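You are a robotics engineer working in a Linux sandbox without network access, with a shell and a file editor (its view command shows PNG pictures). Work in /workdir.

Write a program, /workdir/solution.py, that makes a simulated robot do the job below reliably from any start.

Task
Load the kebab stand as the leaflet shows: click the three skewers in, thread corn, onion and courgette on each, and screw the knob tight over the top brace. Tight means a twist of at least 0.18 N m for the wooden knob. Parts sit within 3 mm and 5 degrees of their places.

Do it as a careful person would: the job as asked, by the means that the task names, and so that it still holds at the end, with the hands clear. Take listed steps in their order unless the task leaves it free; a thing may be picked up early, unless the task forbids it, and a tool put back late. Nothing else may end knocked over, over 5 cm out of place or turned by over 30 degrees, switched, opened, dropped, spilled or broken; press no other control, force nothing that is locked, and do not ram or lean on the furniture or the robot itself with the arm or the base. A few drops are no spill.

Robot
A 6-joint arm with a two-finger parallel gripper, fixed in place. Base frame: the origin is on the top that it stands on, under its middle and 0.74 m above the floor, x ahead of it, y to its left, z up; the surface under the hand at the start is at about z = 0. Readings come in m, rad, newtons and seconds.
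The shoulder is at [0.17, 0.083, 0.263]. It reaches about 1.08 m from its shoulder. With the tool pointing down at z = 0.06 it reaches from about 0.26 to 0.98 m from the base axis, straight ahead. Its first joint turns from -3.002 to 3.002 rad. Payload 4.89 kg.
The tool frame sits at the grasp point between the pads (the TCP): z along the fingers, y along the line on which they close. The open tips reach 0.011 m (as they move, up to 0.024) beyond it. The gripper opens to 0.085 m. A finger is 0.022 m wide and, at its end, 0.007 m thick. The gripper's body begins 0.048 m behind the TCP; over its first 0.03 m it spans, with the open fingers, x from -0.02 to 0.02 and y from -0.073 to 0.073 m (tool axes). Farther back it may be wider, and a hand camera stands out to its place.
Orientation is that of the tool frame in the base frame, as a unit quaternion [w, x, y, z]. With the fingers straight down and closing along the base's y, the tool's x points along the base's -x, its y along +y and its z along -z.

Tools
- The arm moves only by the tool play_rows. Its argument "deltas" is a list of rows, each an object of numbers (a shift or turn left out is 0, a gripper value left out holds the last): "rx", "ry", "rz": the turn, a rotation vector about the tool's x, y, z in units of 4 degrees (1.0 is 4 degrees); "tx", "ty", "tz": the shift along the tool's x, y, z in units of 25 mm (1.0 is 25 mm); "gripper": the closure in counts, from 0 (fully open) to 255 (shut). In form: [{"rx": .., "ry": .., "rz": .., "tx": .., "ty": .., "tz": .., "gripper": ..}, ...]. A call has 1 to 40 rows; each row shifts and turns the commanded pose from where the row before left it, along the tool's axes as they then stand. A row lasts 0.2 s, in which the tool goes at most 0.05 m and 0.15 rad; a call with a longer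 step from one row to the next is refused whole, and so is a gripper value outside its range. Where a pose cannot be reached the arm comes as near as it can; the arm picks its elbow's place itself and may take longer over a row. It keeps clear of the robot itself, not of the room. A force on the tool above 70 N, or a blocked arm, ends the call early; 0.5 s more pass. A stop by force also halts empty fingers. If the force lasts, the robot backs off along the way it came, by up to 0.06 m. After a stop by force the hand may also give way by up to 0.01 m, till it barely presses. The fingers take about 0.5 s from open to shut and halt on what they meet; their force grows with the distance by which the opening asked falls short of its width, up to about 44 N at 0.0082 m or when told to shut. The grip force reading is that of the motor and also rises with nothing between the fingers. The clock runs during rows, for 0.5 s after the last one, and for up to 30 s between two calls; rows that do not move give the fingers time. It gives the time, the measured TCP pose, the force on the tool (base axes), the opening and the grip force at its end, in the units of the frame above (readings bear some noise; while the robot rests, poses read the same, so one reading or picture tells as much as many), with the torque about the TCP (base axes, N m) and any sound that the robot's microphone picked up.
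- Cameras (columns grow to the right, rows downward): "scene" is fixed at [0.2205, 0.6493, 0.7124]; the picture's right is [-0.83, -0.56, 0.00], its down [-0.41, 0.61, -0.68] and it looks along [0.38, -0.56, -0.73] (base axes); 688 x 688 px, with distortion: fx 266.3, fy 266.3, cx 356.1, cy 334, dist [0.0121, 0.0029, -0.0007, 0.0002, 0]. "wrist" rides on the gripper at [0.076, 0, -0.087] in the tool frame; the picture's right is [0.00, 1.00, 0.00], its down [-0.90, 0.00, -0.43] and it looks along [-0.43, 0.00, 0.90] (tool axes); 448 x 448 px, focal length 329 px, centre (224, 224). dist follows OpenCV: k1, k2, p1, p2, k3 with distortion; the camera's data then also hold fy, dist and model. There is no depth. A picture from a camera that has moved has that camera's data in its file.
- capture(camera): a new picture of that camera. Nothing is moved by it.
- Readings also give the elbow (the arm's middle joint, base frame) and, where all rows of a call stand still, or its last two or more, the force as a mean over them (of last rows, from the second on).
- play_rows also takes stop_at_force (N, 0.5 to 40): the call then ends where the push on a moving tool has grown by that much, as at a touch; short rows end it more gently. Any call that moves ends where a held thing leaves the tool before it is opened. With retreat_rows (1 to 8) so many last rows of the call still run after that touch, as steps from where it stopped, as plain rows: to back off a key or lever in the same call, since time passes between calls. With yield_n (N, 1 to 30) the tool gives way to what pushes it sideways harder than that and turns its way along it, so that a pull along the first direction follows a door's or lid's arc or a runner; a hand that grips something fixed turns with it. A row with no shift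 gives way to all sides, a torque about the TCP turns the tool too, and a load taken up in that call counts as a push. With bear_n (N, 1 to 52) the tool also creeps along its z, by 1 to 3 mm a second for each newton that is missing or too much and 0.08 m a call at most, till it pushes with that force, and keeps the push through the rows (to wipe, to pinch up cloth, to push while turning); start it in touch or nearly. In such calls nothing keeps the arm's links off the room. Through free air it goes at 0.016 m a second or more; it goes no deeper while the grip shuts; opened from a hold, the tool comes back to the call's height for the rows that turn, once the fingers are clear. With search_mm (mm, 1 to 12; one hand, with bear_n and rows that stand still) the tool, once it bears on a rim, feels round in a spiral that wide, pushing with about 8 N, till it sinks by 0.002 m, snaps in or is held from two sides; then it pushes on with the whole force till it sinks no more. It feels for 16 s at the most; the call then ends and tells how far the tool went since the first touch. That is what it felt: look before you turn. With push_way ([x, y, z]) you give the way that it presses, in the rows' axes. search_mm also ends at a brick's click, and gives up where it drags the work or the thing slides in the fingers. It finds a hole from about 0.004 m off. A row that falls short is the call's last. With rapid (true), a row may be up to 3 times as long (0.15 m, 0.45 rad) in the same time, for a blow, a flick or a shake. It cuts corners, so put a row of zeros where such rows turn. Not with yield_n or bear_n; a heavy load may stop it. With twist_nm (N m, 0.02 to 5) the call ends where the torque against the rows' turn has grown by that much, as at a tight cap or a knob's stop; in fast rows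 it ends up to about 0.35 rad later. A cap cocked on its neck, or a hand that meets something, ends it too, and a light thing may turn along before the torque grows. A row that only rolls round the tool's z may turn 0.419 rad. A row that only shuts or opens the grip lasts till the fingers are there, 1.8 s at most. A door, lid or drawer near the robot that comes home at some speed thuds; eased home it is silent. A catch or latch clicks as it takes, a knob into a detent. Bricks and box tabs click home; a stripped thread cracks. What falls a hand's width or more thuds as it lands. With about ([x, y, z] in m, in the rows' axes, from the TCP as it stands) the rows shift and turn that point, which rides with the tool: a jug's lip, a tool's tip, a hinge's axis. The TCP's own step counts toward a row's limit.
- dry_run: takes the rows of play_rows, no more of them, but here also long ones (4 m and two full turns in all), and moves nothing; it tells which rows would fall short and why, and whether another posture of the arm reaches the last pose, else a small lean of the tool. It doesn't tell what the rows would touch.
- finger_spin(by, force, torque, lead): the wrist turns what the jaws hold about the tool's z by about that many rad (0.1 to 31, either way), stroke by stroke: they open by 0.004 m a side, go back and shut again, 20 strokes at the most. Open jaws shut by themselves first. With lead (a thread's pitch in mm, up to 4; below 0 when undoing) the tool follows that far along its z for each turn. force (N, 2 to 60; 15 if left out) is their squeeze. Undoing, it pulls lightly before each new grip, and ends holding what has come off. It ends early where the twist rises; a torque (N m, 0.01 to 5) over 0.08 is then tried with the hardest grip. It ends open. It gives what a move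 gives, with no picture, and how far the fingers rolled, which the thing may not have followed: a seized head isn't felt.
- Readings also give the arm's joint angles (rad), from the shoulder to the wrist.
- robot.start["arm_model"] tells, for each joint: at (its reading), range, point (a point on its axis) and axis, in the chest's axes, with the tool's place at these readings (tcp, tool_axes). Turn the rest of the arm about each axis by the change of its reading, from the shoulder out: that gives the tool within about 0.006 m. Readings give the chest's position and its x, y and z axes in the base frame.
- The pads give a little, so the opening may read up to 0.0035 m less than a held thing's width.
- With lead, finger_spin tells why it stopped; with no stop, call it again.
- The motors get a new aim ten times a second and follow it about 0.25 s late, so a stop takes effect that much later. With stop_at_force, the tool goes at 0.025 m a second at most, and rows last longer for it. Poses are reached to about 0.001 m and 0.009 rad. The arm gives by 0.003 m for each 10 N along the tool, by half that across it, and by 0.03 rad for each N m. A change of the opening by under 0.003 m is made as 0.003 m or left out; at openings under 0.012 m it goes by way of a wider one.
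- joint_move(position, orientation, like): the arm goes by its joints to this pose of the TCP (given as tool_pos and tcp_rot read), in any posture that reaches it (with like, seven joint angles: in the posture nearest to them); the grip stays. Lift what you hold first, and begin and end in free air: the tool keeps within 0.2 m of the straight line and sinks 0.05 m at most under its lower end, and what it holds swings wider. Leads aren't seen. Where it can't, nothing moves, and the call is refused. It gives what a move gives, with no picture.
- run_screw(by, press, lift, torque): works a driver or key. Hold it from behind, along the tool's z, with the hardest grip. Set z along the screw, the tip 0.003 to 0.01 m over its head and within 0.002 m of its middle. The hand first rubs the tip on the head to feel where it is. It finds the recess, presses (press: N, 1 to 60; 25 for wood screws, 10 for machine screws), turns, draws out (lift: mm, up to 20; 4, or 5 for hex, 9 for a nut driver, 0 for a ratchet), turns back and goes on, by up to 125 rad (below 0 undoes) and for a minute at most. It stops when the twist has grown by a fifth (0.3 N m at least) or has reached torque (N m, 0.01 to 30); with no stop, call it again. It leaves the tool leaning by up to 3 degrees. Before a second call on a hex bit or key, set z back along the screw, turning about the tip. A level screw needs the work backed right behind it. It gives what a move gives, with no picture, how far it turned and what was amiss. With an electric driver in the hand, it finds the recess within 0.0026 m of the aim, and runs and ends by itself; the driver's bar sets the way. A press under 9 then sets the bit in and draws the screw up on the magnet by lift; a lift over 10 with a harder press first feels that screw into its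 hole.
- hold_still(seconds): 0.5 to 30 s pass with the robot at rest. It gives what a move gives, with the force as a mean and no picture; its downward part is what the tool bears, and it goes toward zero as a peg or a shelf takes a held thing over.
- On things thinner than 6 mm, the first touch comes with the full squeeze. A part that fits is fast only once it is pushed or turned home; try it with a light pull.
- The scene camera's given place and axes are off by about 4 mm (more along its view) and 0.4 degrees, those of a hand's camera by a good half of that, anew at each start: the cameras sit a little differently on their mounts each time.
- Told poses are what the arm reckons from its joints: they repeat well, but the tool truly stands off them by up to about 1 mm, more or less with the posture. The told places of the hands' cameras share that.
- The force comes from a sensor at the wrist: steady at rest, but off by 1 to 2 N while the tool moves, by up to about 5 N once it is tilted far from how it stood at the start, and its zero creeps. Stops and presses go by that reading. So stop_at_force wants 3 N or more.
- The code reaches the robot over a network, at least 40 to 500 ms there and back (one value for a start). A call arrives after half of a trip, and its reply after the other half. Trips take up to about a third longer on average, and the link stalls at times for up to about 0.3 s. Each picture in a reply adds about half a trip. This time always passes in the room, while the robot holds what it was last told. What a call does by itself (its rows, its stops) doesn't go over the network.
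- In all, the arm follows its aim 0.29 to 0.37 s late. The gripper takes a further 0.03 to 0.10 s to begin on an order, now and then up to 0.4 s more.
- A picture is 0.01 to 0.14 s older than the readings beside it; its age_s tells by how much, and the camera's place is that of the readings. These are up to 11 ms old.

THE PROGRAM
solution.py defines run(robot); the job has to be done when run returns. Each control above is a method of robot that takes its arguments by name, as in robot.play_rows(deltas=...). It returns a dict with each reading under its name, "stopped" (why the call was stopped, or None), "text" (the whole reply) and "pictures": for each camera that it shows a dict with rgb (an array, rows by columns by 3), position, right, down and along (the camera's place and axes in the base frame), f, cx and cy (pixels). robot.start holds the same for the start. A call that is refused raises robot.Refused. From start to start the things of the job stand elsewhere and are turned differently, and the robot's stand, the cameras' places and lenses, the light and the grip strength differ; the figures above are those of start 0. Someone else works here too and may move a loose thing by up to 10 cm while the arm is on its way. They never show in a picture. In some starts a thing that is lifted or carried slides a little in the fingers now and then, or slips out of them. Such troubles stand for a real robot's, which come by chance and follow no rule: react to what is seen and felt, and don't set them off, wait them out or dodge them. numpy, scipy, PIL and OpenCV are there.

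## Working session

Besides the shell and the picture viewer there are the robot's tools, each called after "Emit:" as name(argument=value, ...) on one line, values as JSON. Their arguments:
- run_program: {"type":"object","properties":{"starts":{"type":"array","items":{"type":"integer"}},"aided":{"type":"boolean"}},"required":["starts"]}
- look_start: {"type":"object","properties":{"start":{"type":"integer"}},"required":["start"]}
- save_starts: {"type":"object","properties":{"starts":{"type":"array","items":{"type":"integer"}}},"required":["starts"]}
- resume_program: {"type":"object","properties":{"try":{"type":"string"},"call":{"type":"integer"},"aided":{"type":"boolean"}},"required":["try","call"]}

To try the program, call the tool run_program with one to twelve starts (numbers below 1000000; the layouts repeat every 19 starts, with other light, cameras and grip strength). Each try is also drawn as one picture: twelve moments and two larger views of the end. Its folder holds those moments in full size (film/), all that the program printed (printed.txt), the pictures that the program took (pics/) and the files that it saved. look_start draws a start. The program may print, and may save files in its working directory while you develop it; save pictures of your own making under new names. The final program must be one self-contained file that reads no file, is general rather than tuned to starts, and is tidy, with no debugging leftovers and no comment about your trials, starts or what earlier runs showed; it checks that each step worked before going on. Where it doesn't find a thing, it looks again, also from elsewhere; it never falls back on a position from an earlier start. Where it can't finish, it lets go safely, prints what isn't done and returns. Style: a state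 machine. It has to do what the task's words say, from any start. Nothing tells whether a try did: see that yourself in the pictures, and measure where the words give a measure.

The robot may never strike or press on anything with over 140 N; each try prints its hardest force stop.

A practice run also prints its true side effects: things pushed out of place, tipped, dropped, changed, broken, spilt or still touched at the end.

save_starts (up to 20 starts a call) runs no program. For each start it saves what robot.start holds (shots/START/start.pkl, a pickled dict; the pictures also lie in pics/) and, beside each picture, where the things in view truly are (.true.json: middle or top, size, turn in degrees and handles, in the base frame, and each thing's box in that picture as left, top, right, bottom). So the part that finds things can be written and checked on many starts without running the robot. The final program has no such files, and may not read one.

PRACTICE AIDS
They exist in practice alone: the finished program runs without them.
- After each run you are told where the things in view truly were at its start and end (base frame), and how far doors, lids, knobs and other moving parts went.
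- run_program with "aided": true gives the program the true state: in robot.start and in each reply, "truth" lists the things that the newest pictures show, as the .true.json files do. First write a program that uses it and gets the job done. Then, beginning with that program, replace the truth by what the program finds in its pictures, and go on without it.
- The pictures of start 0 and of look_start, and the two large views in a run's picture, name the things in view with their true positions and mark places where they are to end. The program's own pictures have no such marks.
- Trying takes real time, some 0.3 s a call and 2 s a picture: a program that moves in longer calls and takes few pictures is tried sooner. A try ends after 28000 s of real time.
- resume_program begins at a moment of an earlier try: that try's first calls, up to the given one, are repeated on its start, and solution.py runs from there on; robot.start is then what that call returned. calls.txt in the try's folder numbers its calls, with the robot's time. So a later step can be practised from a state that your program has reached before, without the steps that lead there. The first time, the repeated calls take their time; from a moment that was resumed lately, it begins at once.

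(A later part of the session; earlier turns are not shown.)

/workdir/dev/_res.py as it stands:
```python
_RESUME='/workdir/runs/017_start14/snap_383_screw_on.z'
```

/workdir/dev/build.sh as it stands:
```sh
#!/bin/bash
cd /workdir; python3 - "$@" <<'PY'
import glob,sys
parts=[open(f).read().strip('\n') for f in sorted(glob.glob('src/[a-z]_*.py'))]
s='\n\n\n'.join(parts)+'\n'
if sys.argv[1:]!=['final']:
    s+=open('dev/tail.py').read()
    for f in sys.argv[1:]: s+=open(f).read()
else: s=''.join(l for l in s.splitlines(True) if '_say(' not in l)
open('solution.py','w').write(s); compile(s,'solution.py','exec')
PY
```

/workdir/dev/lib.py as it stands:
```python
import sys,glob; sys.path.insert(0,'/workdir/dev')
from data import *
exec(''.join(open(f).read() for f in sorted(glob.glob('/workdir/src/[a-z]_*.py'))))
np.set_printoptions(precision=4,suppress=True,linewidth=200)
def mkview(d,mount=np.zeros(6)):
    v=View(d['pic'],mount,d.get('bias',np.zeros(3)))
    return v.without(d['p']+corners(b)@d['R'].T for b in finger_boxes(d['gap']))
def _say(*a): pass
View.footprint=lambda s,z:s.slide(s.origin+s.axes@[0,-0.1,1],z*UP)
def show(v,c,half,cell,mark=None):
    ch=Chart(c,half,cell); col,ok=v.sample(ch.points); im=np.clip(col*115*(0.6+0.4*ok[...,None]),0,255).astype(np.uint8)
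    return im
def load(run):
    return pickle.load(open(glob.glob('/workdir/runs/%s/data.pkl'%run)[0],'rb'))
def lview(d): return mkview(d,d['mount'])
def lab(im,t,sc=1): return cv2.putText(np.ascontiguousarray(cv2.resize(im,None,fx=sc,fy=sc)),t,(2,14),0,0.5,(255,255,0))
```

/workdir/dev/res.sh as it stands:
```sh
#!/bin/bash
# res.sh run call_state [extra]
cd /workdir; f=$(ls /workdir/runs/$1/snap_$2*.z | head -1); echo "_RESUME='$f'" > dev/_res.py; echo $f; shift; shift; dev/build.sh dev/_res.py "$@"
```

```bash
cd /workdir && cat src/d_view.py src/e_fit.py
```

```text
# ---------------------------------------------------------------- pictures

CAMERA_AT = np.array([0.076, 0.0, -0.087])     # in the tool frame
TABLE_BLUE = np.array([0.78, 1.0, 1.11])


def tip_reach(gap):
    """How far the finger tips stand beyond the TCP at this opening."""
    return np.sqrt(0.057 ** 2 - (gap / 2 - 0.006) ** 2) - 0.0328


def finger_boxes(gap):
    """Both fingers as (low corner, high corner) boxes in the tool frame."""
    half, tip = gap / 2, tip_reach(gap)
    left = [((-0.011, half, tip - 0.018), (0.011, half + 0.008, tip)),
            ((-0.012, half, tip - 0.040), (0.012, half + 0.018, tip - 0.018)),
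            ((-0.020, half, tip - 0.070), (0.020, 0.050 + 0.27 * gap, tip - 0.040))]
    return left + [((a[0], -b[1], a[2]), (b[0], -a[1], b[2])) for a, b in left]


def corners(box):
    return np.array(list(itertools.product(*zip(*box))))


class View:
    """A picture with its camera, whose stated pose is corrected by `mount` along its own axes
    and by `bias` along the base's."""

    def __init__(self, picture, mount=np.zeros(6), bias=np.zeros(3)):
        self.picture, self.bias = picture, bias
        self.rgb = np.asarray(picture["rgb"], np.float32)
        self.stated = np.array([picture[k] for k in ("right", "down", "along")], float).T
        self.mount(mount)
        self.clear = np.ones(self.rgb.shape[:2], np.float32)
        self.shades = {}
        self.balance()

    def mount(self, correction):
        self.origin = self.picture["position"] - self.bias + self.stated @ correction[:3]
        self.axes = self.stated @ turn(correction[3:])

    def balance(self):
        """Scale the colours so that the blue table looks the same in any light."""
        smooth = cv2.GaussianBlur(self.rgb, (0, 0), 1.5)
        r, g, b = np.moveaxis(smooth, -1, 0)
        bluish = (b > 1.17 * r) & (g > 1.12 * r) & (b > 0.93 * g) & (g > 0.6 * np.median(g))
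        table = np.median(smooth[bluish], 0) if bluish.mean() > 0.01 else 110 * TABLE_BLUE
        self.colour = (self.rgb * TABLE_BLUE / table).astype(np.float32)

    def without(self, clouds):
        """A copy that leaves out of account what the hulls of these clouds of points cover."""
        view = copy.copy(self)
        view.clear = self.clear.copy()
        for points in clouds:
            ahead = points[(points - self.origin) @ self.axes[:, 2] > 0.01]
            if len(ahead):
                hull = cv2.convexHull(np.round(self.pixels(ahead)).astype(np.int32))
                cv2.fillConvexPoly(view.clear, hull, 0.0)
                cv2.polylines(view.clear, [hull], True, 0.0, 9)
        return view

    def pixels(self, points):
        x, y, z = np.moveaxis((points - self.origin) @ self.axes, -1, 0)
        behind = z < 1e-3
        x, y = (np.where(behind, 3.0, np.clip(v / np.maximum(z, 1e-3), -3, 3)) for v in (x, y))
        k1, k2, p1, p2, k3 = self.picture.get("dist", np.zeros(5))
        s = np.minimum(x * x + y * y, 4.0)
        radial = 1 + s * (k1 + s * (k2 + s * k3))
        u = x * radial + 2 * p1 * x * y + p2 * (s + 2 * x * x)
        v = y * radial + p1 * (s + 2 * y * y) + 2 * p2 * x * y
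        f = self.picture["f"]
        return np.stack([self.picture["cx"] - 0.5 + f * u,
                         self.picture["cy"] - 0.5 + self.picture.get("fy", f) * v], -1)

    def sample(self, points):
        """Colours at a 2-D array of points in space, and whether each is in plain sight."""
        uv = self.pixels(points).astype(np.float32)
        colour = cv2.remap(self.colour, uv, None, cv2.INTER_CUBIC, borderMode=cv2.BORDER_REPLICATE)
        return np.maximum(colour, 0.01), cv2.remap(self.clear, uv, None, cv2.INTER_LINEAR) > 0.99

    def share(self, shade, points):
        """How well a 2-D array of points matches a shade, from 0 to 1; NaN where hidden."""
        if shade not in self.shades:
            self.shades[shade] = np.float32(shade(cv2.GaussianBlur(self.colour, (0, 0), 0.7) + 0.01))
        shown = np.where(self.clear > 0, self.shades[shade], np.float32("nan"))
        return cv2.remap(shown, self.pixels(points).astype(np.float32), None, cv2.INTER_LINEAR,
                         borderValue=np.nan)

    def covers(self, points):
        """Which of a 2-D array of points the picture shows well: not steeply, not at its edge."""
        inside = ndimage.binary_erosion(self.clear, iterations=14).astype(np.float32)
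        shown = cv2.remap(inside, self.pixels(points).astype(np.float32), None, cv2.INTER_NEAREST)
        return (shown > 0) & (self.slant(points) < deg(42))

    def slide(self, points, anchor, normal=UP):
        """Move points along their lines of sight onto a plane."""
        rays = points - self.origin
        return self.origin + rays * (((anchor - self.origin) @ normal) / (rays @ normal))[..., None]

    def slant(self, points):
        """How far from the vertical the lines of sight to these points are."""
        return np.arctan2(flat_distance(points, self.origin), self.origin[2] - points[..., 2])


class Chart:
    """A square, level grid of points, for pictures redrawn as if seen from straight above."""

    def __init__(self, centre, half, cell):
        self.cell = cell
        ticks = np.arange(-round(half / cell), round(half / cell) + 1) * cell
        x, y = np.meshgrid(ticks, ticks, indexing="ij")
        self.points = np.asarray(centre, float) + np.stack([x, y, 0 * x], -1)

    def ring_mean(self, image, inner, outer):
        n = int(np.ceil(outer / self.cell))
        r = np.hypot(*np.mgrid[-n:n + 1, -n:n + 1]) * self.cell
        kernel = np.clip(np.minimum(outer - r, r - inner if inner else 1) / self.cell + 0.5, 0, 1)
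        return cv2.filter2D(image.astype(np.float32), -1, kernel / kernel.sum())

    def peaks(self, score, floor, spacing, most=12):
        top = score == ndimage.maximum_filter(score, size=2 * int(spacing / self.cell) + 1)
        found = np.argwhere(top & (score > floor))
        return [self.points[i, j] for i, j in sorted(found, key=lambda ij: -score[tuple(ij)])[:most]]


def rings(centre, radii, count=48, axis=UP):
    """Points on concentric circles: an array of radii by bearings by 3."""
    spokes = level(np.arange(count) * 2 * np.pi / count) @ swing(axis).T
    return centre + np.asarray(radii)[:, None, None] * spokes


def light(colour):
    return colour.mean(-1)


def blueness(colour):
    return (colour[..., 2] - colour[..., 0]) / (colour[..., 2] + colour[..., 0])



def shade_of(*ranges):
    """A test for colours within any of these ranges of red/green, blue/green and lightness."""
    def shade(colour):
        tones = np.dstack([colour[..., ::2] / colour[..., 1:2], light(colour)])
        inside = [(np.minimum(tones - low, high - tones) / [0.12, 0.08, 0.35]).min(-1)
                  for low, high in ranges]
        return np.clip(np.max(inside, 0) + 0.5, 0, 1)
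    return shade


def thin(colour):
    """A test for narrow things that differ from the ground by more than a shadow does."""
    ground = cv2.medianBlur(np.uint8(np.clip(100 * colour, 1, 255)), 25) / 100
    ratio = np.log((colour + 0.1) / (ground + 0.1))
    shadow = np.clip(light(ratio), -0.35, 0)
    contrast = np.hypot(light(ratio) - shadow, 1.5 * norm(ratio - light(ratio)[..., None]))
    contrast = cv2.GaussianBlur(contrast, (0, 0), 0.7)
    return np.clip(3 * contrast / np.maximum(cv2.dilate(contrast, np.ones((5, 5))), 0.22) - 0.8, 0, 1)


STEEL = shade_of(((0.86, 0.82, 0.80), (1.16, 1.10, 9.00)))
YELLOW = shade_of(((0.90, 0.00, 0.20), (1.60, 0.60, 9.00)), ((0.95, 0.00, 1.30), (1.11, 0.80, 9.00)))
PURPLE = shade_of(((0.92, 1.03, 0.15), (3.00, 3.00, 9.00)))
GREEN = shade_of(((0.00, 0.40, 0.15), (1.02, 0.93, 9.00)), ((0.00, 0.40, 0.10), (0.68, 1.10, 0.70)))
BROWN = shade_of(((0.98, 0.76, 0.10), (1.45, 1.02, 1.05)))

# ---------------------------------------------------------------- measuring round edges

@dataclass
class Pose:
    """Where a thing is; its z axis is the axis of the round part."""
    origin: np.ndarray
    axes: np.ndarray = field(default_factory=lambda: np.eye(3))

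    @property
    def axis(self):
        return self.axes[:, 2]

    @property
    def yaw(self):
        return bearing(self.axes[:, 0])

    @property
    def tilt(self):
        return np.arccos(np.clip(self.axis[2], -1, 1))

    def point(self, local):
        return self.origin + np.asarray(local, float) @ self.axes.T

    def changed(self, by):
        """Shifted and turned along its own axes."""
        return Pose(self.point(by[:3]), self.axes @ turn(by[3:]))

    def seen_from(self, p, R):
        return Pose(R.T @ (self.origin - p), R.T @ self.axes)

    def carried_by(self, p, R):
        return Pose(p + R @ self.origin, R @ self.axes)


def green(colour):
    return colour[..., 1]


def blue(colour):
    return colour[..., 2]


def darkness(colour):
    return -light(colour)


def not_blue(colour):
    return -2 * blueness(colour)


@dataclass
class Circle:
    """A round edge of a thing, across which `signal` falls on the way out."""
    centre: tuple
    radius: float
    signal: object = green
    oval: float = 0.0        # how far it may be out of round
    depth: float = 0.0       # for an outline: the height of the cylinder below it
    band: float = 0.002      # how wide the surfaces on its two sides are


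@dataclass
class Fit:
    pose: Pose
    support: np.ndarray      # for each circle, the share of its edge that was found in place
    error: float
    radii: np.ndarray
    mount: np.ndarray


SPOKES = 64


def edge_points(view, pose, circle, reach):
    """Lines of sight to a circle's edge (camera frame), searched within `reach` of its guess."""
    step = 0.0002
    centre = pose.point(np.array(circle.centre) - circle.depth / 2 * UP)
    pixel = norm(centre - view.origin) / view.picture["f"]
    span = int(max(circle.band, 1.5 * pixel) / step)
    n = int(reach / step) + span
    points = rings(centre, circle.radius + np.arange(-n, n + 1) * step, SPOKES, pose.axis)
    ends = view.slide(centre + circle.depth / 2 * pose.axis, centre, pose.axis) - centre
    points += np.sign((points[-1] - centre) @ ends)[:, None] * ends
    colour, clear = view.sample(points)
    signal = circle.signal(colour)
    broad = ndimage.correlate1d(signal, np.r_[np.ones(span), 0, -np.ones(span)] / span, axis=0)
    sharp = -ndimage.gaussian_filter1d(signal, 0.6 * pixel / step, axis=0, order=1)
    coarse = span + np.argmax(broad[span:-span], 0)
    near = abs(np.arange(len(signal))[:, None] - coarse) <= max(0.0008, pixel) / step
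    best = np.clip(np.argmax(np.where(near, sharp, -9), 0), 1, len(signal) - 2)
    spoke = np.arange(SPOKES)
    a, b, c = (sharp[best + k, spoke] for k in (-1, 0, 1))
    good = ((b >= a) & (b >= c) & (broad[coarse, spoke] > 0.1)
            & ndimage.minimum_filter1d(clear, 2 * span, axis=0)[best, spoke])
    between = (a - c) / np.minimum(2 * (a - 2 * b + c), -1e-9)
    found = points[best, spoke] + between[:, None] * (points[1] - points[0])
    return (found[good] - view.origin) @ view.axes, clear[n].sum()


def edge_offsets(view, pose, circle, rays, shape):
    """How far outside a circle these lines of sight pass."""
    points = view.origin + rays @ view.axes.T

    def in_plane(drop):
        centre = pose.point(np.array(circle.centre) - drop * UP)
        return ((view.slide(points, centre, pose.axis) - centre) @ pose.axes)[:, :2]

    out = in_plane(0.0)
    if circle.depth:
        down = in_plane(circle.depth) - out
        out = out + down * np.clip(-(out * down).sum(1) / (down * down).sum(1), 0, 1)[:, None]
    twice = 2 * np.arctan2(out[:, 1], out[:, 0])
    return norm(out) - circle.radius - shape @ [np.ones_like(twice), np.cos(twice), np.sin(twice)]


def fit_circles(views, pose, circles, give, reaches=(0.003, 0.0015), mount=None):
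    """Fit a thing's pose to its round edges. `give` tells how far each of the six coordinates
    may be off (0: it is known). With `mount`, the camera's mounting is fitted as well."""
    pairs = list(itertools.product(views, enumerate(circles)))
    scale = np.r_[give, np.repeat([0.003, deg(0.3)], 3) * (mount is not None),
                  np.ravel([(0.0006, c.oval, c.oval) for c in circles])]
    free = scale > 0
    values = np.zeros(len(scale))
    if mount is not None:
        values[6:12] = mount
        for view in views:
            view.mount(mount)

    def offsets(x):
        values[free] = x * scale[free]
        if mount is not None:
            for view in views:
                view.mount(values[6:12])
        shapes, moved = values[12:].reshape(-1, 3), pose.changed(values[:6])
        return [edge_offsets(view, moved, circle, points, shapes[k])
                for (view, (k, circle)), (points, _) in zip(pairs, edges)]

    def cost(x, tolerance):
        off = np.concatenate(offsets(x)) / tolerance
        return np.r_[np.sign(off) * np.sqrt(np.log1p(off ** 2)), stiffness * x]

    stiffness = np.r_[np.ones(6), np.full(6, 5.0), np.ones(3 * len(circles))][free]
    for reach in reaches:
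        now = pose.changed(values[:6])
        edges = [edge_points(view, now, circle, reach) for view, (_, circle) in pairs]
        rest = offsets(least_squares(cost, values[free] / scale[free], args=(reach / 5,),
                                     xtol=1e-5, ftol=1e-5, x_scale="jac").x)
    hits, seen = np.zeros((2, len(circles)))
    for (_, (k, circle)), (_, visible), off in zip(pairs, edges, rest):
        hits[k] += (abs(off) < 0.0008 + circle.oval / 2).sum()
        seen[k] += max(visible, SPOKES / 2)
    rest = np.concatenate(rest)
    return Fit(pose.changed(values[:6]), hits / seen, np.median(abs(rest)) if len(rest) else 1.0,
               values[12::3] + [c.radius for c in circles], values[6:12].copy())
```

```bash
cd /workdir && cat src/f_kit.py src/f_lost.py src/g_room.py
```

```text
# ---------------------------------------------------------------- the kit

PITCH_RADIUS = 0.0535       # of the sockets round the post, and of the brace's eyes
PLACES = PITCH_RADIUS * level(np.arange(3) * 2 * np.pi / 3)
TRAY_RADIUS, SOCKET_TOP, POST_TOP = 0.0888, 0.0237, 0.156
ROD, PEG = 0.114, 0.023     # a skewer's length above and below the top of its collar
BOARD_TOP = 0.008


@dataclass(eq=False)
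class Kind:
    """A kind of part. Its origin is the middle of its top face (a skewer's: of its collar)."""
    name: str
    count: int
    top: float          # height of that face where the part waits
    seat: float         # and on the stand
    width: float        # between the pads
    grip: float         # where the TCP holds it, above that face
    circles: list
    body: list          # upright cylinders: (centre of the top, radius, height)
    shades: tuple = ()  # of these cylinders

    @property
    def depth(self):
        return max(height - top[2] for top, _, height in self.body)

    @property
    def middle(self):
        """The height of the middle of its first and thickest cylinder."""
        return self.body[0][0][2] - self.body[0][2] / 2


def slice_kind(name, height, seat, width, grip, face, shade, signal=green):
    return Kind(name, 3, height, seat, width, grip, [Circle((0, 0, 0), face, signal, face / 33)],
                [(0 * UP, width / 2, height)], (shade,))


SKEWER = Kind("skewer", 3, 0.032, 0.034, 0.005, 0.072, [Circle((0, 0, 0), 0.0129, blue)],
              [(0 * UP, 0.0125, 0.008), (-0.008 * UP, 0.0035, PEG - 0.008), (ROD * UP, 0.0025, ROD)],
              (STEEL, STEEL, thin))
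CORN = slice_kind("corn wheel", 0.030, 0.064, 0.044, 0.004, 0.0135, YELLOW, blue)    # by its core
ONION = slice_kind("onion slice", 0.024, 0.088, 0.043, 0.008, 0.0202, PURPLE)
COURGETTE = slice_kind("courgette slice", 0.027, 0.115, 0.041, 0.005, 0.0200, GREEN)
BRACE = Kind("top brace", 1, 0.018, 0.148, 0.032, 0.012,
             [Circle((0, 0, 0), 0.0157)] + [Circle(eye - 0.014 * UP, 0.0098) for eye in PLACES],
             [(0 * UP, 0.016, 0.018)]
             + [(eye * out - 0.014 * UP, 0.009, 0.004) for eye in PLACES for out in (0.6, 1)])
KNOB = Kind("knob", 1, 0.031, 0.179, 0.032, 0.002,
            [Circle((0, 0, -0.003), 0.0152, not_blue, depth=0.016)],
            [(-0.001 * UP, 0.0155, 0.020), (-0.021 * UP, 0.009, 0.010)], (BROWN, YELLOW))
SLICES = (CORN, ONION, COURGETTE)
SLICE_RIM = Circle((0, 0, 0), 0.021, oval=0.0008)
LEAFLET_ORDER = (SKEWER, *SLICES, BRACE, KNOB)


def surface(pose, body):
    """Points on the walls of a thing's cylinders."""
    return pose.point(np.vstack([
        rings(np.array(top) - drop * UP, [radius], max(6, int(radius * 900)))[0]
        for top, radius, height in body for drop in np.linspace(0, height, 2 + int(height / 0.01))]))


@dataclass(eq=False)
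class Part:
    kind: Kind
    pose: Pose
    stray: bool = False     # it has fallen or tipped, and is known by its outline only

    def surface(self):
        return surface(self.pose, self.kind.body)


class Stand:
    """The stand's pose, and the parts that have been seen to sit on it."""

    def __init__(self, pose):
        self.pose = pose
        self.loads = []     # (kind, place) in the order of loading; the post is place None

    def seat(self, kind, place):
        offset = 0 if place is None else PLACES[place]
        return Pose(self.pose.point(offset + kind.seat * UP), self.pose.axes)

    def uppermost(self, place):
        return next((kind for kind, at in reversed(self.loads) if at == place), None)

    def circles(self):
        """The tray's rim and whatever is uppermost at each socket."""
        circles = [Circle((0, 0, 0.016), TRAY_RADIUS, not_blue)]
        for place, offset in enumerate(PLACES):
            kind = self.uppermost(place)
            circles.append(replace(kind.circles[0], centre=offset + kind.seat * UP) if kind
                           else Circle(offset + SOCKET_TOP * UP, 0.0103))
        return circles

    def columns(self):
        """Clouds of points: on the post, and on what each place carries."""
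        loads = {place: [surface(self.seat(kind, at), kind.body) for kind, at in self.loads if at == place]
                 for _, place in self.loads}
        return [surface(self.pose, [(POST_TOP * UP, 0.006, POST_TOP)]), *map(np.vstack, loads.values())]

    def surface(self):
        body = [(0.018 * UP, TRAY_RADIUS, 0.018)] + [(at + SOCKET_TOP * UP, 0.01, 0.01) for at in PLACES]
        return np.vstack([surface(self.pose, body), *self.columns()])


# ---------------------------------------------------------------- finding things

def is_table(colour):
    return blueness(colour) > 0.08


def which_slice(view, pose):
    """Corn is yellow round a pale core; an onion's skin is purple, a courgette's green."""
    colour = view.sample(rings(pose.origin, [0.008, 0.016, 0.020], axis=pose.axis))[0]
    core, outer, skin = np.median(colour / colour[..., 1:2], 1)
    if skin[0] + skin[2] > 1.96:
        return ONION
    return CORN if core[2] - outer[2] > 0.04 else COURGETTE


def spoke_bearing(view, centre):
    """The bearing of one of the brace's three bright arms."""
    bright = light(view.sample(rings(centre, np.linspace(0.03, 0.06, 8), 120))[0]).mean(0)
    return -np.angle(np.fft.fft(bright)[3]) / 3


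def shows_brass(view, point):
    """From above, the knob's neck shows only when the knob has tipped over."""
    return np.nan_to_num(view.share(YELLOW, rings(point, np.linspace(0.004, 0.022, 10)))).mean() > 0.03


def candidates(view, chart):
    """Spots in a picture that look like loose parts: (kind, point); any slice counts as onion."""
    colour, clear = view.sample(chart.points)
    red, grn, blu = np.moveaxis(colour, -1, 0)
    bright, table, mean = light(colour), is_table(colour), chart.ring_mean
    wood = (red > 1.04 * grn) & (blu < 0.88 * grn)
    brown = (red > grn) & (red > 1.12 * blu) & (bright < 1.3)
    core, face = mean(bright, 0.006, 0.0115), mean(bright, 0.012, 0.017)
    hole = (core - mean(bright, 0, 0.003)) * (core > 1.15)
    pale = ndimage.grey_closing(bright, 3) > 1.1    # bridges an onion's dark rings
    collar = mean(blu, 0.004, 0.011)
    scores = (
        (BRACE, hole * (mean(table, 0.018, 0.040) > 0.5) * (mean(bright, 0.017, 0.02) < 0.85 * core), 0.2),
        (ONION, hole * (mean(pale, 0.006, 0.017) > 0.85) * (face - mean(bright, 0.024, 0.029) > 0.15), 0.2),
        (SKEWER, (collar - mean(blu, 0.014, 0.019)) * (collar > 1.15)
         * (mean(wood, 0.015, 0.022) > 0.6), 0.3),
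        (KNOB, mean(brown, 0, 0.021) * (mean(brown, 0, 0.011) > 0.8)
         * (mean(table, 0.024, 0.032) > 0.55), 0.4))
    in_sight = (mean(clear, 0, 0.022) > 0.92) & (view.slant(chart.points) < deg(48))
    return [(kind, point) for kind, score, floor in scores
            for point in chart.peaks(score * in_sight, floor, 0.016)]


def fit_part(views, kind, pose, rise=0.0, tilt=0.0, reaches=(0.0035, 0.0012)):
    """Fit a part's pose to the pictures; None if they do not show such a part there."""
    fit = fit_circles(views, pose, kind.circles,
                      [0.003, 0.003, rise, tilt, tilt, 0.05 * (kind is BRACE)], reaches)
    sound = fit.support.mean() > 0.6 and abs(fit.radii[0] - kind.circles[0].radius) < 0.0016
    return fit.pose if sound else None


def find_parts(view, chart):
    """The loose parts that one picture shows within a chart."""
    parts = []
    for kind, point in candidates(view, chart):
        if any(flat_distance(view.slide(point, part.pose.origin), part.pose.origin) < 0.02
               for part in parts):
            continue
        if kind in SLICES:
            rim = fit_circles([view], Pose(point), [SLICE_RIM], [0.003, 0.003, 0, 0.1, 0.1, 0], (0.0035,))
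            if rim.support[0] < 0.55:
                continue
            kind = which_slice(view, rim.pose)
            guess = Pose(view.slide(rim.pose.origin, (kind.top + BOARD_TOP / 2) * UP), rim.pose.axes)
        else:
            middle = view.slide(point, (0.017 if kind is KNOB else kind.top) * UP)
            yaw = spoke_bearing(view, at_height(middle, 0.004)) if kind is BRACE else 0.0
            guess = Pose(at_height(middle, kind.top), turn(yaw * UP))
        if kind is KNOB and view.slant(point) < deg(30) and shows_brass(view, point):
            continue
        pose = fit_part([view], kind, guess, tilt=0.1 * (kind in SLICES))
        if not pose and kind is CORN and norm(point - view.origin) > 0.35:
            pose = guess        # from afar the core's edge is too faint to measure
        if pose:
            parts.append(Part(kind, pose))
    return parts


def measure_part(views, sightings, kind):
    """A part's pose from several pictures, given where each of them alone shows it."""
    sight = [unit(pose.origin - view.origin) for view, pose in zip(views, sightings)]
    across = [np.eye(3) - np.outer(way, way) for way in sight]
    centre = np.linalg.solve(sum(across), sum(a @ pose.origin for a, pose in zip(across, sightings)))
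    guess = Pose(centre, turn(sightings[-1].yaw * UP))
    pose = fit_part(views, kind, guess, 0.005, 0.2 * (kind in SLICES), (0.003, 0.0015, 0.001))
    if pose and pose.tilt < deg(5):
        floor = min((0, BOARD_TOP), key=lambda z: abs(z + kind.top - pose.origin[2]))
        lying = abs(floor + kind.top - pose.origin[2]) < 0.003
        flat = Pose(views[-1].slide(pose.origin, (floor + kind.top) * UP) if lying else pose.origin,
                    turn(pose.yaw * UP))
        pose = fit_part(views[-1:], kind, flat, reaches=(0.0015,))
    return pose


def fit_stand(view, stand, guess):
    fit = fit_circles([view], guess, stand.circles(), [0.005, 0.005, 0, 0, 0, 0.1],
                      (0.005, 0.003, 0.0012))
    return fit.pose if fit.support[0] > 0.25 and np.sort(fit.support[1:])[1] > 0.5 else None


def find_stand(view, stand, centre, half):
    """Search a picture for the dark tray, and turn the stand till its three tops match."""
    chart = Chart(at_height(centre, 0.016), half, 0.002)
    colour, clear = view.sample(chart.points)
    dark = (light(colour) < 0.8) & ~is_table(colour) & clear

    def share(mask, inner, outer):
        return chart.ring_mean(mask & clear, inner, outer) / (chart.ring_mean(clear, inner, outer) + 0.1)

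    score = share(dark, 0.066, 0.088) * share(~dark, 0.089, 0.10)
    for point in chart.peaks(score, 0.3, 0.05, 3):
        def brightness(pose):
            return sum(light(view.sample(rings(pose.point(c.centre), [0.75 * c.radius], 16))[0]).mean()
                       - light(view.sample(rings(pose.point(c.centre), [c.radius + 0.004], 16))[0]).mean()
                       for c in stand.circles()[1:])

        rim = fit_circles([view], Pose(at_height(point, 0)), stand.circles()[:1],
                          [0.01, 0.01, 0, 0, 0, 0], (0.008, 0.003)).pose
        turns = [Pose(rim.origin, turn((stand.pose.yaw + yaw) * UP)) for yaw in deg(np.arange(-57, 61, 3))]
        pose = fit_stand(view, stand, max(turns, key=brightness))
        if pose:
            return pose
    return None


def fit_held(view, kind, pose):
    """The pose of a part between the fingers, where it may have slid down; None if unclear."""
    def fit(slide):
        guess = pose.changed(np.r_[-slide * UP, 0, 0, 0])
        face = np.median(view.sample(rings(guess.origin, [0.6 * edge.radius], axis=pose.axis))[0][0], 0)
        circle = replace(edge, signal=lambda colour: -norm(colour - face))
        return fit_circles([view], guess, [circle], [0.0001, 0.0004, 0.004, 0, 0, 0], (0.003, 0.001))

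    edge = SLICE_RIM if kind is CORN else kind.circles[0]
    best = max(map(fit, np.arange(0, 0.02, 0.004)), key=lambda fit: fit.support[0])
    return best.pose if best.support[0] > 0.6 else None


def height_over_seat(view, kind, seat):
    """How far above its seat on the stand a picture shows a part; None if it is not there."""
    edge = kind.circles[0]
    for rise in np.arange(0, 0.04 if kind in SLICES else 0.01, 0.006):
        fit = fit_circles([view], seat.changed(np.r_[rise * UP, 0, 0, 0]), [edge],
                          [0.001, 0.001, 0.002, 0, 0, 0])
        if (fit.support[0] > 0.55 and abs(fit.radii[0] - edge.radius) < 0.001
                and flat_distance(fit.pose.origin, seat.origin) < 0.003
                and (kind not in SLICES or which_slice(view, fit.pose) is kind)):
            return fit.pose.origin[2] - seat.origin[2]
    return None
# ---------------------------------------------------------------- parts that have fallen

def outline(view, origins, axes, cylinder):
    """The outline of a part's cylinder for many poses at once, as points and outward normals.
    A normal is as long as the piece of outline that it stands for."""
    top, radius, height = cylinder
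    axes = axes[:, None]
    middle = origins[:, None] + (top[2] - height / 2) * axes
    sight = unit(middle - view.origin)
    side = unit(np.cross(axes, sight))
    far, along = np.cross(side, axes), np.cross(sight, side)
    steepness, length = abs(np.vecdot(axes, sight))[..., None], np.vecdot(axes, along)[..., None]
    n, m = 1 + int(height / 0.006), 1 + int(radius / 0.003)
    wall, cap = (np.arange(n)[:, None] + 0.5) / n - 0.5, (np.arange(m)[:, None] + 0.5) / m * np.pi
    points, normals = [], []
    for way in (1, -1):
        end = middle + way * height / 2 * axes
        facing = np.sign(np.vecdot(view.origin - end, way * axes))[..., None]
        points += [middle + wall * height * axes + way * radius * side,
                   end + radius * (np.cos(cap) * side + facing * np.sin(cap) * far)]
        normals += [np.repeat(way * side * length * height / n, n, 1),
                    (steepness * np.cos(cap) * side + way * np.sin(cap) * along) * radius * np.pi / m]
    return np.hstack(points), np.hstack(normals)


def lowest_point(kind, origins, axes):
    slope = np.hypot(axes[..., 0], axes[..., 1])
    return np.min([origins[..., 2] + (top[2] - drop) * axes[..., 2] - radius * slope
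                   for top, radius, height in kind.body for drop in (0, height)], 0)


def match_outline(views, kind, middles, axes, margin):
    """For each of a part's cylinders and for many poses: the length of outline that has the
    right shade on its inside only, and the length that is in sight."""
    matched, seen = np.zeros((2, len(kind.body), len(axes)))
    for view, (k, shade) in itertools.product(views, enumerate(kind.shades)):
        points, normals = outline(view, middles - kind.middle * axes, axes, kind.body[k])
        contrast = (view.share(shade, points - min(margin, 0.7 * kind.body[k][1]) * unit(normals))
                    - 1.5 * view.share(shade, points + margin * unit(normals)))
        if k:
            rays, ahead = points - view.origin, (middles - view.origin)[:, None]
            share = np.vecdot(ahead, axes[:, None]) / np.vecdot(rays, axes[:, None])
            contrast[(share < 1) & (norm(share[..., None] * rays - ahead) < kind.body[0][1])] = np.nan
        matched[k] += np.nansum(contrast * norm(normals), 1)
        seen[k] += (np.isfinite(contrast) * norm(normals)).sum(1)
    return matched, seen


def fit_outline(views, kind, middles, axes):
    """Breed the pose that fits the pictures best from a crowd of guesses, each the middle of
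    the part's thickest cylinder and its axis. Returns the length of outline that matches
    and the pose, which is None if it fits badly."""
    rng = np.random.default_rng(0)
    lever = 0.08 if kind is SKEWER else 0.025
    crowd = np.hstack([middles, lever * axes])
    for margin in np.r_[np.geomspace(0.004, 0.001, 10), np.full(8 * len(views), 0.001)]:
        middles, axes = crowd[:, :3], unit(crowd[:, 3:])
        matched, seen = match_outline(views, kind, middles, axes, margin)
        floor = lowest_point(kind, middles - kind.middle * axes, axes)
        cost = (0.2 * seen - matched).sum(0) + 0.3 * abs(floor) + 20 * np.maximum(-0.001 - floor, 0)
        best = np.hstack([middles, lever * axes])[np.argsort(cost)[:30]]
        a, b, c = best[rng.integers(30, size=(3, 170))]
        crowd = np.vstack([best, a + rng.uniform(0, 0.9, (170, 1)) * (b - c)
                           + rng.normal(0, margin / 4, a.shape)])
    middle, axis = best[:1, :3], unit(best[:1, 3:])
    matched, seen = match_outline(views, kind, middle, axis, 0.002)
    _say("outline", kind.name, middle[0].round(4), axis[0].round(2), np.round([matched.sum() / max(seen.sum(), 1e-6), seen[0, 0] / len(views) / (2 * np.pi * kind.body[0][1]), matched[0, 0] / max(seen[0, 0], 1e-6), matched.sum() / len(views)], 2)) if matched.sum() > 0.04 else 0
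    sound = (matched.sum() > max(0.06 * len(views), 0.4 * seen.sum())
             and seen[0, 0] > 3 * kind.body[0][1] * len(views) and matched[0, 0] > 0)
    return (matched.sum(), Pose(middle[0] - kind.middle * axis[0], swing(axis[0]))) if sound else (0, None)


def find_stray(view, chart, kind):
    """The pose of a part of this kind, however it lies, that one picture shows; or None."""
    rng = np.random.default_rng(0)
    shade = np.nan_to_num(view.share(kind.shades[0], chart.points))
    size = 0.008 if kind is SKEWER else 0.014
    score = chart.ring_mean(shade, 0, size) - 1.5 * chart.ring_mean(shade, 2 * size, 3 * size)
    fits = [(0, None)]
    for point in chart.peaks(score * (view.slant(chart.points) < deg(48)), 0.2, 0.015, 10):
        axes = unit(rng.normal(size=(6000 if kind is SKEWER else 600, 3)))
        middles = view.slide(point, kind.body[0][1] * UP) + rng.normal(0, 0.002, axes.shape)
        fits.append(fit_outline([view], kind, middles, axes))
    return max(fits, key=lambda fit: fit[0])[1]


def measure_stray(views, sightings, kind):
    """A fallen part's pose from several pictures, given how each of them alone shows it."""
    rng = np.random.default_rng(0)
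    middles, axes = [], []
    for view, pose in zip(views, sightings):
        ray = pose.point(kind.middle * UP) - view.origin
        middles.append(view.origin + (1.03 - rng.exponential(0.06, (1500, 1))) * ray)
        axes += [pose.axis + rng.normal(0, 0.6, (1000, 1)) * unit(ray), rng.normal(size=(500, 3))]
    return fit_outline(views, kind, np.vstack(middles), unit(np.vstack(axes)))[1]
# ---------------------------------------------------------------- keeping clear

class Room:
    """Whatever else stands on the table, taken as the space no picture has seen through."""

    HEIGHTS = np.arange(0.015, 0.29, 0.01)

    def __init__(self, scene, pivot):
        self.chart = Chart(at_height(pivot, 0), 1.1, 0.01)
        self.ground = self.chart.points
        self.table = self.table_top(scene)
        self.middle = self.ground[self.table].mean(0)
        self.seen = np.zeros_like(self.table)
        self.bare = np.zeros_like(self.table)      # where the table top itself has been seen
        self.solid = np.array([ndimage.binary_dilation(self.table, iterations=12)] * len(self.HEIGHTS))
        self.exempt(pivot, 0.2)

    def table_top(self, scene):
        """The hull of the largest group of patches in the table's colour in the scene picture."""
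        colour, clear = scene.sample(self.ground)
        colour = cv2.blur(colour, (3, 3))
        tint = norm(colour / light(colour)[..., None] - TABLE_BLUE / light(TABLE_BLUE))
        patches = ndimage.binary_opening((tint < 0.12) & (light(colour) < 1.4) & clear)
        groups = ndimage.label(ndimage.binary_dilation(patches, iterations=9))[0] * patches
        sizes = np.bincount(groups[patches], minlength=1)
        if sizes.max() < 1000:
            return np.ones_like(clear)
        hull = cv2.convexHull(np.argwhere(groups.T == sizes.argmax()).astype(np.int32))
        return ndimage.binary_dilation(cv2.fillConvexPoly(np.zeros(clear.shape, np.uint8), hull, 1),
                                       iterations=4)

    def exempt(self, centre, radius):
        """Leave out a spot that is accounted for in another way."""
        self.solid[:, flat_distance(self.ground, centre) < radius] = False

    def carve(self, view):
        """Clear the space through which the picture shows the table, wood or floor."""
        colour = cv2.GaussianBlur(view.colour, (0, 0), 1.0) + 0.01
        plain = is_table(colour) | (colour[..., 2] < 0.8 * np.minimum(colour[..., 0], colour[..., 1]))
        plain = cv2.morphologyEx(np.uint8(plain), cv2.MORPH_CLOSE, np.ones((4, 4)))
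        plain = cv2.morphologyEx(plain, cv2.MORPH_OPEN, np.ones((17, 17)))
        plain = np.pad(cv2.erode(plain, np.ones((7, 7))) * view.clear > 0, 1)
        k, i, j = np.nonzero(self.solid)
        u, v = (view.pixels(self.ground[i, j] + self.HEIGHTS[k, None] * UP) + 1.5).astype(int).T
        self.solid[k, i, j] = ~plain[v.clip(0, len(plain) - 1), u.clip(0, len(plain[0]) - 1)]
        covered = view.covers(self.ground)
        self.seen |= covered
        self.bare |= covered & is_table(view.sample(self.ground)[0])

    def surface(self):
        """Points on the outside of what may be solid and stands on the table."""
        standing = np.logical_and.accumulate(self.solid & self.seen)
        blobs, _ = ndimage.label(ndimage.binary_opening(standing[0], iterations=2))
        large = (np.bincount(blobs.ravel())[blobs] > 400) & (blobs > 0)
        standing[self.HEIGHTS > 0.04] &= large      # only a leaflet is both large and tall
        k, i, j = np.nonzero(standing & ~ndimage.binary_erosion(standing))
        return self.ground[i, j] + self.HEIGHTS[k, None] * UP


HAND_BOXES = [((-0.020, -0.045, -0.078), (0.020, 0.045, -0.048)),
              ((-0.045, -0.045, -0.290), (0.045, 0.045, -0.078)),
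              ((0.030, -0.045, -0.125), (0.100, 0.045, -0.070))]
LINK_RADIUS = 0.05
LEANS = deg([0, -6, 6, -12, 12, -18, 18, -24, 24, -30, 30])
HEADINGS = deg(np.arange(0, 360, 10))


class Pilot:
    """Chooses poses and paths that are in reach and clear of a cloud of obstacle points."""

    def __init__(self, arm, obstacles, load=None):
        self.arm, self.obstacles, self.load = arm, obstacles, load

    def crowding(self, p, R, gap, margin, load=None):
        """Zero where hand, wrist and load have `margin` all round; 4 for each that touches."""
        links = self.arm.kin.links(p, R)
        if links is None:
            return np.inf
        points = self.obstacles[self.obstacles[:, 2] > p[2] - 0.16]
        local = (points - p) @ R
        local = local[(abs(local[:, :2]) < 0.11 + margin).all(1) & (local[:, 2] < 0.13)]
        gaps = []
        for low, high in finger_boxes(gap) + HAND_BOXES:
            beyond = np.maximum(low - local, local - high)
            beyond = beyond[(beyond < margin).all(1)]
            gaps.append((norm(np.maximum(beyond, 0)) + np.minimum(beyond.max(1), 0)).min(initial=1))
        gaps += [(p + corners(box) @ R.T)[:, 2].min() - BOARD_TOP for box in HAND_BOXES]
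        if load:
            gaps.append((p + load.surface() @ R.T)[:, 2].min() - BOARD_TOP)
        for top, radius, height in load.kind.body if load else ():
            near = (local - load.pose.point(top)) @ load.pose.axes
            gaps.append(np.maximum(norm(near[:, :2]) - radius,
                                   abs(near[:, 2] + height / 2) - height / 2).min(initial=1))
        tall = points[points[:, 2] > links[:, 2].min() - LINK_RADIUS - margin]
        gaps.append(norm(tall[:, None] - links).min(initial=1) - LINK_RADIUS)
        return (np.maximum(2 - 2 * np.array(gaps) / margin, 0) ** 2).sum()

    def over(self, p, R, z):
        """The point at height z above p, drawn inwards as far as the arm's reach demands."""
        inward = unit(at_height(self.arm.kin.pivot - p, 0))
        spots = (at_height(p, z) + shift * inward for shift in np.arange(0, 0.2, 0.005))
        return next((q for q in spots if self.arm.kin.links(q, R) is not None), at_height(p, z))

    def route(self, p, R, then=()):
        """A path to a pose, crossing as low as is safe; None if the arm cannot follow it
        or the poses that are to come after it."""
        arm, options = self.arm, []
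        lowest = max(arm.p[2], p[2])
        for z in [lowest] + [z for z in np.arange(0.16, 0.45, 0.04) if z > lowest + 0.015]:
            a, b = self.over(arm.p, arm.R, z), self.over(p, R, z)
            across = arm.around(b, R, (a, arm.R))
            path = arm.straight(a, arm.R, 0.04) + across + arm.straight(p, R, 0.04, (b, R))
            short = norm(b - a) < 0.02 and norm(rotvec(arm.R.T @ R)) < 0.1
            crowding = (max(self.crowding(*pose, arm.gap, 0.008 if short else 0.025, self.load)
                            for pose in across)
                        + max(self.crowding(*pose, arm.gap, 0.008, self.load) for pose in path))
            options.append((round(crowding, 1), z, path))
            if crowding < 0.5 and arm.can_follow(path + list(then)):
                return path
            if sum(option[0] < 0.5 for option in options) > 1:
                return None
        crowding, _, path = min(options, key=lambda option: option[:2])
        return path if 0.5 <= crowding < 4 and arm.can_follow(path + list(then)) else None

    def reach(self, options, rise):
        """Move to `rise` above the first of the ranked options that the arm can go down to."""
        refused = []
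        for _, p, R in options:
            if sum(norm(R[:, 2] - way) < 0.07 for way in refused) < 2:
                path = self.route(p + rise, R, then=[(p - 0.004 * UP, R)])
                if path:
                    self.arm.move(path)
                    self.arm.settle()
                    return p, R
                refused.append(R[:, 2])
            if len(refused) > 40:
                break
        raise NoWay("the place is out of reach")

    def go(self, poses):
        """Move to the first of these poses that is clear and can be reached."""
        clear = (pose for pose in poses if self.crowding(*pose, self.arm.gap, 0.025, self.load) < 0.5)
        for pose in itertools.islice(clear, 12):
            path = self.route(*pose)
            if path:
                return self.arm.move(path, rest=1)
        raise NoWay("no way to the place to look from")

    def rank(self, options, gap, rise):
        """Sort (cost, p, R) options by their cost and by the crowding on the way down to them."""
        def total(cost, p, R):
            return cost + max(self.crowding(p + share * rise, R, gap, 0.014) for share in (0, 0.5, 1))

        heap = [(cost, n, False, p, R) for n, (cost, p, R) in enumerate(options)]
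        heapq.heapify(heap)
        while heap:
            cost, n, final, p, R = heapq.heappop(heap)
            if not final:
                heapq.heappush(heap, (total(cost, p, R), n, True, p, R))
            elif cost < np.inf:
                yield cost, p, R


def viewpoints(target, heading, height, ahead=deg(10), side=0.0):
    """Tool poses, best first, from which the hand camera sees a point, `ahead` of its tool axis."""
    for swerve, lift, lean in itertools.product(deg([0, 40, -40, 90, -90, 140, -140]),
                                                (0, 0.05, 0.1, 0.15), LEANS):
        R = attitude(heading + swerve, lean)
        sight = R @ [-np.sin(ahead), 0, np.cos(ahead)]
        camera = target + sight * (height + lift - CAMERA_AT[2] - target[2]) / sight[2]
        yield camera - R @ CAMERA_AT + side * R[:, 1], R
```

```bash
cd /workdir && ls runs | tail -20; ls runs/027_start31 runs/027_start33 runs/027_start36 | grep -v png | head -80; cat dev/x2.py; cat dev/sum.py; cat dev/pics.py
```

```text
023_start3
024_start10
024_start4
024_start5
024_start6
024_start7
024_start8
025_start11
025_start13
025_start16
025_start7
027_start28
027_start30
027_start31
027_start32
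027_start33
027_start34
027_start35
027_start36
027_start37
runs/027_start31:
calls.txt
data.pkl
film
log.txt
pics
printed.txt
snap_103_click_in.z
snap_110_verify.z
snap_113_choose.z
snap_227_recover.z
snap_229_choose.z
snap_26_choose.z
snap_330_recover.z
snap_332_choose.z
snap_38_choose.z
snap_424_recover.z
snap_426_choose.z
snap_51_carry.z
snap_526_recover.z
snap_528_choose.z
snap_53_recover.z
snap_55_choose.z
snap_620_recover.z
snap_622_choose.z
snap_68_carry.z
snap_714_recover.z
snap_716_choose.z
snap_74_click_in.z
snap_818_recover.z
snap_81_verify.z
snap_820_choose.z
snap_84_choose.z
snap_97_carry.z
solution.py

runs/027_start33:
calls.txt
data.pkl
film
log.txt
pics
printed.txt
snap_105_carry.z
snap_111_click_in.z
snap_121_verify.z
snap_124_choose.z
snap_250_recover.z
snap_252_choose.z
snap_34_choose.z
snap_360_recover.z
snap_362_choose.z
snap_46_choose.z
snap_470_recover.z
snap_472_choose.z
snap_579_recover.z
snap_581_choose.z
snap_59_carry.z
snap_65_click_in.z
snap_700_recover.z
snap_702_choose.z
snap_72_verify.z
snap_75_choose.z
snap_802_recover.z
snap_804_choose.z
snap_88_carry.z
snap_90_recover.z
snap_912_recover.z
snap_914_choose.z
snap_92_choose.z
solution.py

runs/027_start36:
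calls.txt
data.pkl
film
log.txt
pics
printed.txt
snap_100_carry.z

def _prepare(j):
    arm,world=j.arm,j.world; rng=np.random.default_rng(int(abs(arm.p[0])*1e4))
    j.survey(); j.calibrate(); NM={'skewer':'steel skewer','knob':'wooden knob'}
    for part in sorted(world.parts,key=lambda p:LEAFLET_ORDER.index(p.kind)):
        j.part=part; k=part.kind
        try:
            s=State.LOCATE
            for _ in range(8):
                s=getattr(j,s.name.lower())()
                if s in(State.CARRY,State.SET_DOWN): break
            else: continue
            f=rng.choice([0,rng.uniform(0.1,0.75)]); p0=arm.p
            hang=-(world.held.surface()@TOOL_DOWN)[:,2].min(); pl=world.pilot()
            for pose in viewpoints(at_height(world.stand.pose.origin,0.05),heading_of(arm.R),POST_TOP+0.03+hang,deg(8)):
                path=pl.crowding(*pose,arm.gap,0.025,world.held)<0.5 and pl.route(*pose)
                if path: break
            n=int(f*len(path)); at=path[n][0]; rows=arm.rows(path[:n+4]); rows[n]['gripper']=int(255*(1-(k.width+0.008)/0.085))
            arm.call('play_rows',deltas=rows); arm.lose_track(); world.held=None; j.recover()
            arm.call('hold_still',seconds=2)
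            out=None
            for sw,h in((0,0.33),(1,0.24)):
                world.look(viewpoints(at_height(at,0.02),world.outward(at)+sw,h,deg(8)))
                T=[t for t in _LOG[-1]['truth'] if t['name']==NM.get(k.name,k.name) and not any(flat_distance(t['centre'],q.pose.origin)<0.012 for q in world.parts)]
                if T and not out: t=min(T,key=lambda t:flat_distance(t['centre'],at)); out=(round(float(flat_distance(t['centre'],at)),2),t['centre'][2],t['tilt'])
            print('%s h%.2f %s'%(k.name[:4],at[2],out),end='; ')
        except Setback as e: print(k.name[:4],'X',str(e)[:30],end='; '); world.held=None; j.recover()
    world.parts=[]; j.surveys=0
    try: j.survey()
    except Setback: pass
    _snap(j,'choose')
import sys,glob,re,numpy as np
for run in [r for a in sys.argv[1:] for r in sorted(glob.glob('/workdir/runs/'+a))]:
    L=open(run+'/log.txt').read().splitlines(); out=[]; st=''
    for ln in L:
        if re.match('[A-Z_]+ cpu',ln): st=ln.split()[0]
        m=re.search(r'#(\d+) pic (\d+) HELD (.*) d=(\[.*\]) dtilt=(\S+)',ln)
        if m and st=='CARRY':
            d=np.array(eval(m[4])); 
            if abs(d[2])>2 or abs(float(m[5]))>2 or ('brace' not in m[3] and np.hypot(*d[:2])>2): out.append('held@%s %s %s %s'%(m[2],m[3][:7],m[4],m[5]))
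        if re.match('slid|twists|rise None',ln) or 'SETBACK' in ln or 'thud' in ln or 'left' in ln or 'leaves' in ln: out.append(ln.strip()[:150])
    print(run.split('/')[-1],'dry',sum('dry:' in l for l in L),'pics',sum(' pic ' in l for l in L),'|',' | '.join(out))
exec(open('/workdir/dev/lib.py').read())
# usage: pics.py cols scale run:i,j,k ...
ims=[]
for a in sys.argv[3:]:
    r,ii=a.split(':'); L=load(r)['log']
    for i in ii.split(','): ims.append(lab(L[int(i)]['pic']['rgb'],'%s %s %s'%(r,i,L[int(i)]['tag'])))
grid(ims,int(sys.argv[1]),'/workdir/dev/v.png',float(sys.argv[2]))
```

```bash
cd /workdir && dev/res.sh 027_start31 53 && python3 dev/smoke.py; grep -n "#5[0-6] \|SETBACK" runs/027_start31/log.txt | head -20
```

```text
/workdir/runs/027_start31/snap_53_recover.z
51:  #50 play_ n=1  t=68 p=[0.8091, -0.4142, 0.1044] F=[0.4, 0.0, -0.1] T=[-0.01, 0.06, 0.02] gap=0.0047/35  
52:  #51 play_ n=4  t=70 p=[0.8093, -0.4145, 0.1439] F=[-0.1, 0.4, -1.1] T=[-0.06, -0.02, 0.02] gap=0.0047/35  
54:  #53 play_ n=27  t=75 p=[0.6563, -0.3116, 0.2812] F=[0.7, 0.3, -0.3] T=[-0.04, 0.12, 0.02] gap=0.0000/30 thud stopped in row 20: the held thing left the tool
55:  SETBACK a move did not arrive: stopped in row 20: the held thing left the tool; the commanded pose is now the measured one
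57:  #54 play_ n=1  t=76 p=[0.6564, -0.3115, 0.2813] F=[0.8, 0.4, -0.2] T=[-0.07, 0.13, 0.02] gap=0.0300/0  
58:  #55 joint n=0  t=77 p=[0.6564, -0.3115, 0.2813] F=[0.8, 0.3, -0.1] T=[-0.04, 0.14, 0.02] gap=0.0300/0  
234:  SETBACK no skewer was found
314:  SETBACK no skewer was found
399:  SETBACK no skewer was found
494:  SETBACK no skewer was found
585:  SETBACK no skewer was found
674:  SETBACK no skewer was found
775:  SETBACK no skewer was found
867:  SETBACK no skewer was found
```

Emit:
resume_program(try="027_start31", call=53, aided=true)

```text
start 31: the program ran to its end; ended at 890 s after 534 calls; force stops 1, the hardest at 70 N; side effects: none; picture: runs/028_start31/film.png
truly, at the start (base frame, m): kebab stand middle [0.625, -0.28, 0.078], turned -180.0 degrees; corn wheel middle [0.478, -0.204, 0.023], turned 180.0 degrees; corn wheel middle [0.281, -0.269, 0.02], turned -147.0 degrees; corn wheel middle [0.274, -0.191, 0.019], turned -128.0 degrees; onion slice middle [0.388, -0.185, 0.02], turned -90.0 degrees; onion slice middle [0.573, -0.09, 0.012], turned 91.0 degrees; onion slice middle [0.471, -0.103, 0.012], turned -134.0 degrees; courgette slice middle [0.409, -0.264, 0.022], turned -26.0 degrees; courgette slice middle [0.317, -0.458, 0.014], turned 57.0 degrees; courgette slice middle [0.213, -0.381, 0.014], turned -168.0 degrees; top brace middle [0.852, -0.18, 0.009], turned -125.0 degrees; steel skewer middle [0.766, -0.314, 0.078], turned -157.0 degrees; steel skewer middle [0.787, -0.365, 0.078], turned -157.0 degrees; steel skewer middle [0.809, -0.415, 0.078], turned -157.0 degrees; vegetable board middle [0.403, -0.28, 0.004], turned 180.0 degrees; chorizo sausage middle [0.168, -0.175, 0.02], turned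 -85.0 degrees
truly, at the end (base frame, m): kebab stand middle [0.626, -0.279, 0.078], turned 175.0 degrees; corn wheel middle [0.669, -0.309, 0.05], turned 18.0 degrees; corn wheel middle [0.578, -0.301, 0.049], turned -90.0 degrees; corn wheel middle [0.63, -0.227, 0.049], turned 157.0 degrees; onion slice middle [0.631, -0.226, 0.076], turned -156.0 degrees; onion slice middle [0.669, -0.309, 0.077], turned -101.0 degrees; onion slice middle [0.578, -0.301, 0.076], turned -99.0 degrees; courgette slice middle [0.578, -0.301, 0.102], turned 37.0 degrees; courgette slice middle [0.669, -0.31, 0.103], turned -97.0 degrees; courgette slice middle [0.631, -0.227, 0.102], turned 163.0 degrees; top brace middle [0.627, -0.266, 0.139], turned 174.0 degrees; steel skewer middle [0.578, -0.302, 0.08], turned -107.0 degrees; steel skewer middle [0.63, -0.226, 0.08], turned 135.0 degrees; steel skewer middle [0.669, -0.31, 0.081], turned 6.0 degrees; wooden knob middle [0.867, -0.559, 0.016], turned 154.0 degrees; skewer block middle [0.787, -0.364, 0.012], turned -156.0 degrees
seat_brace: the top brace did not go into its place
seat_brace: the top brace did not go into its place
seat_brace: the top brace did not go into its place
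approach: the place is out of reach
approach: the place is out of reach
approach: the place is out of reach
approach: the place is out of reach
approach: the place is out of reach
approach: the place is out of reach
approach: the place is out of reach
approach: the place is out of reach
approach: the place is out of reach
approach: the place is out of reach
approach: the place is out of reach
approach: the place is out of reach
approach: the place is out of reach
approach: the place is out of reach
Not done: knob
loads 13
```

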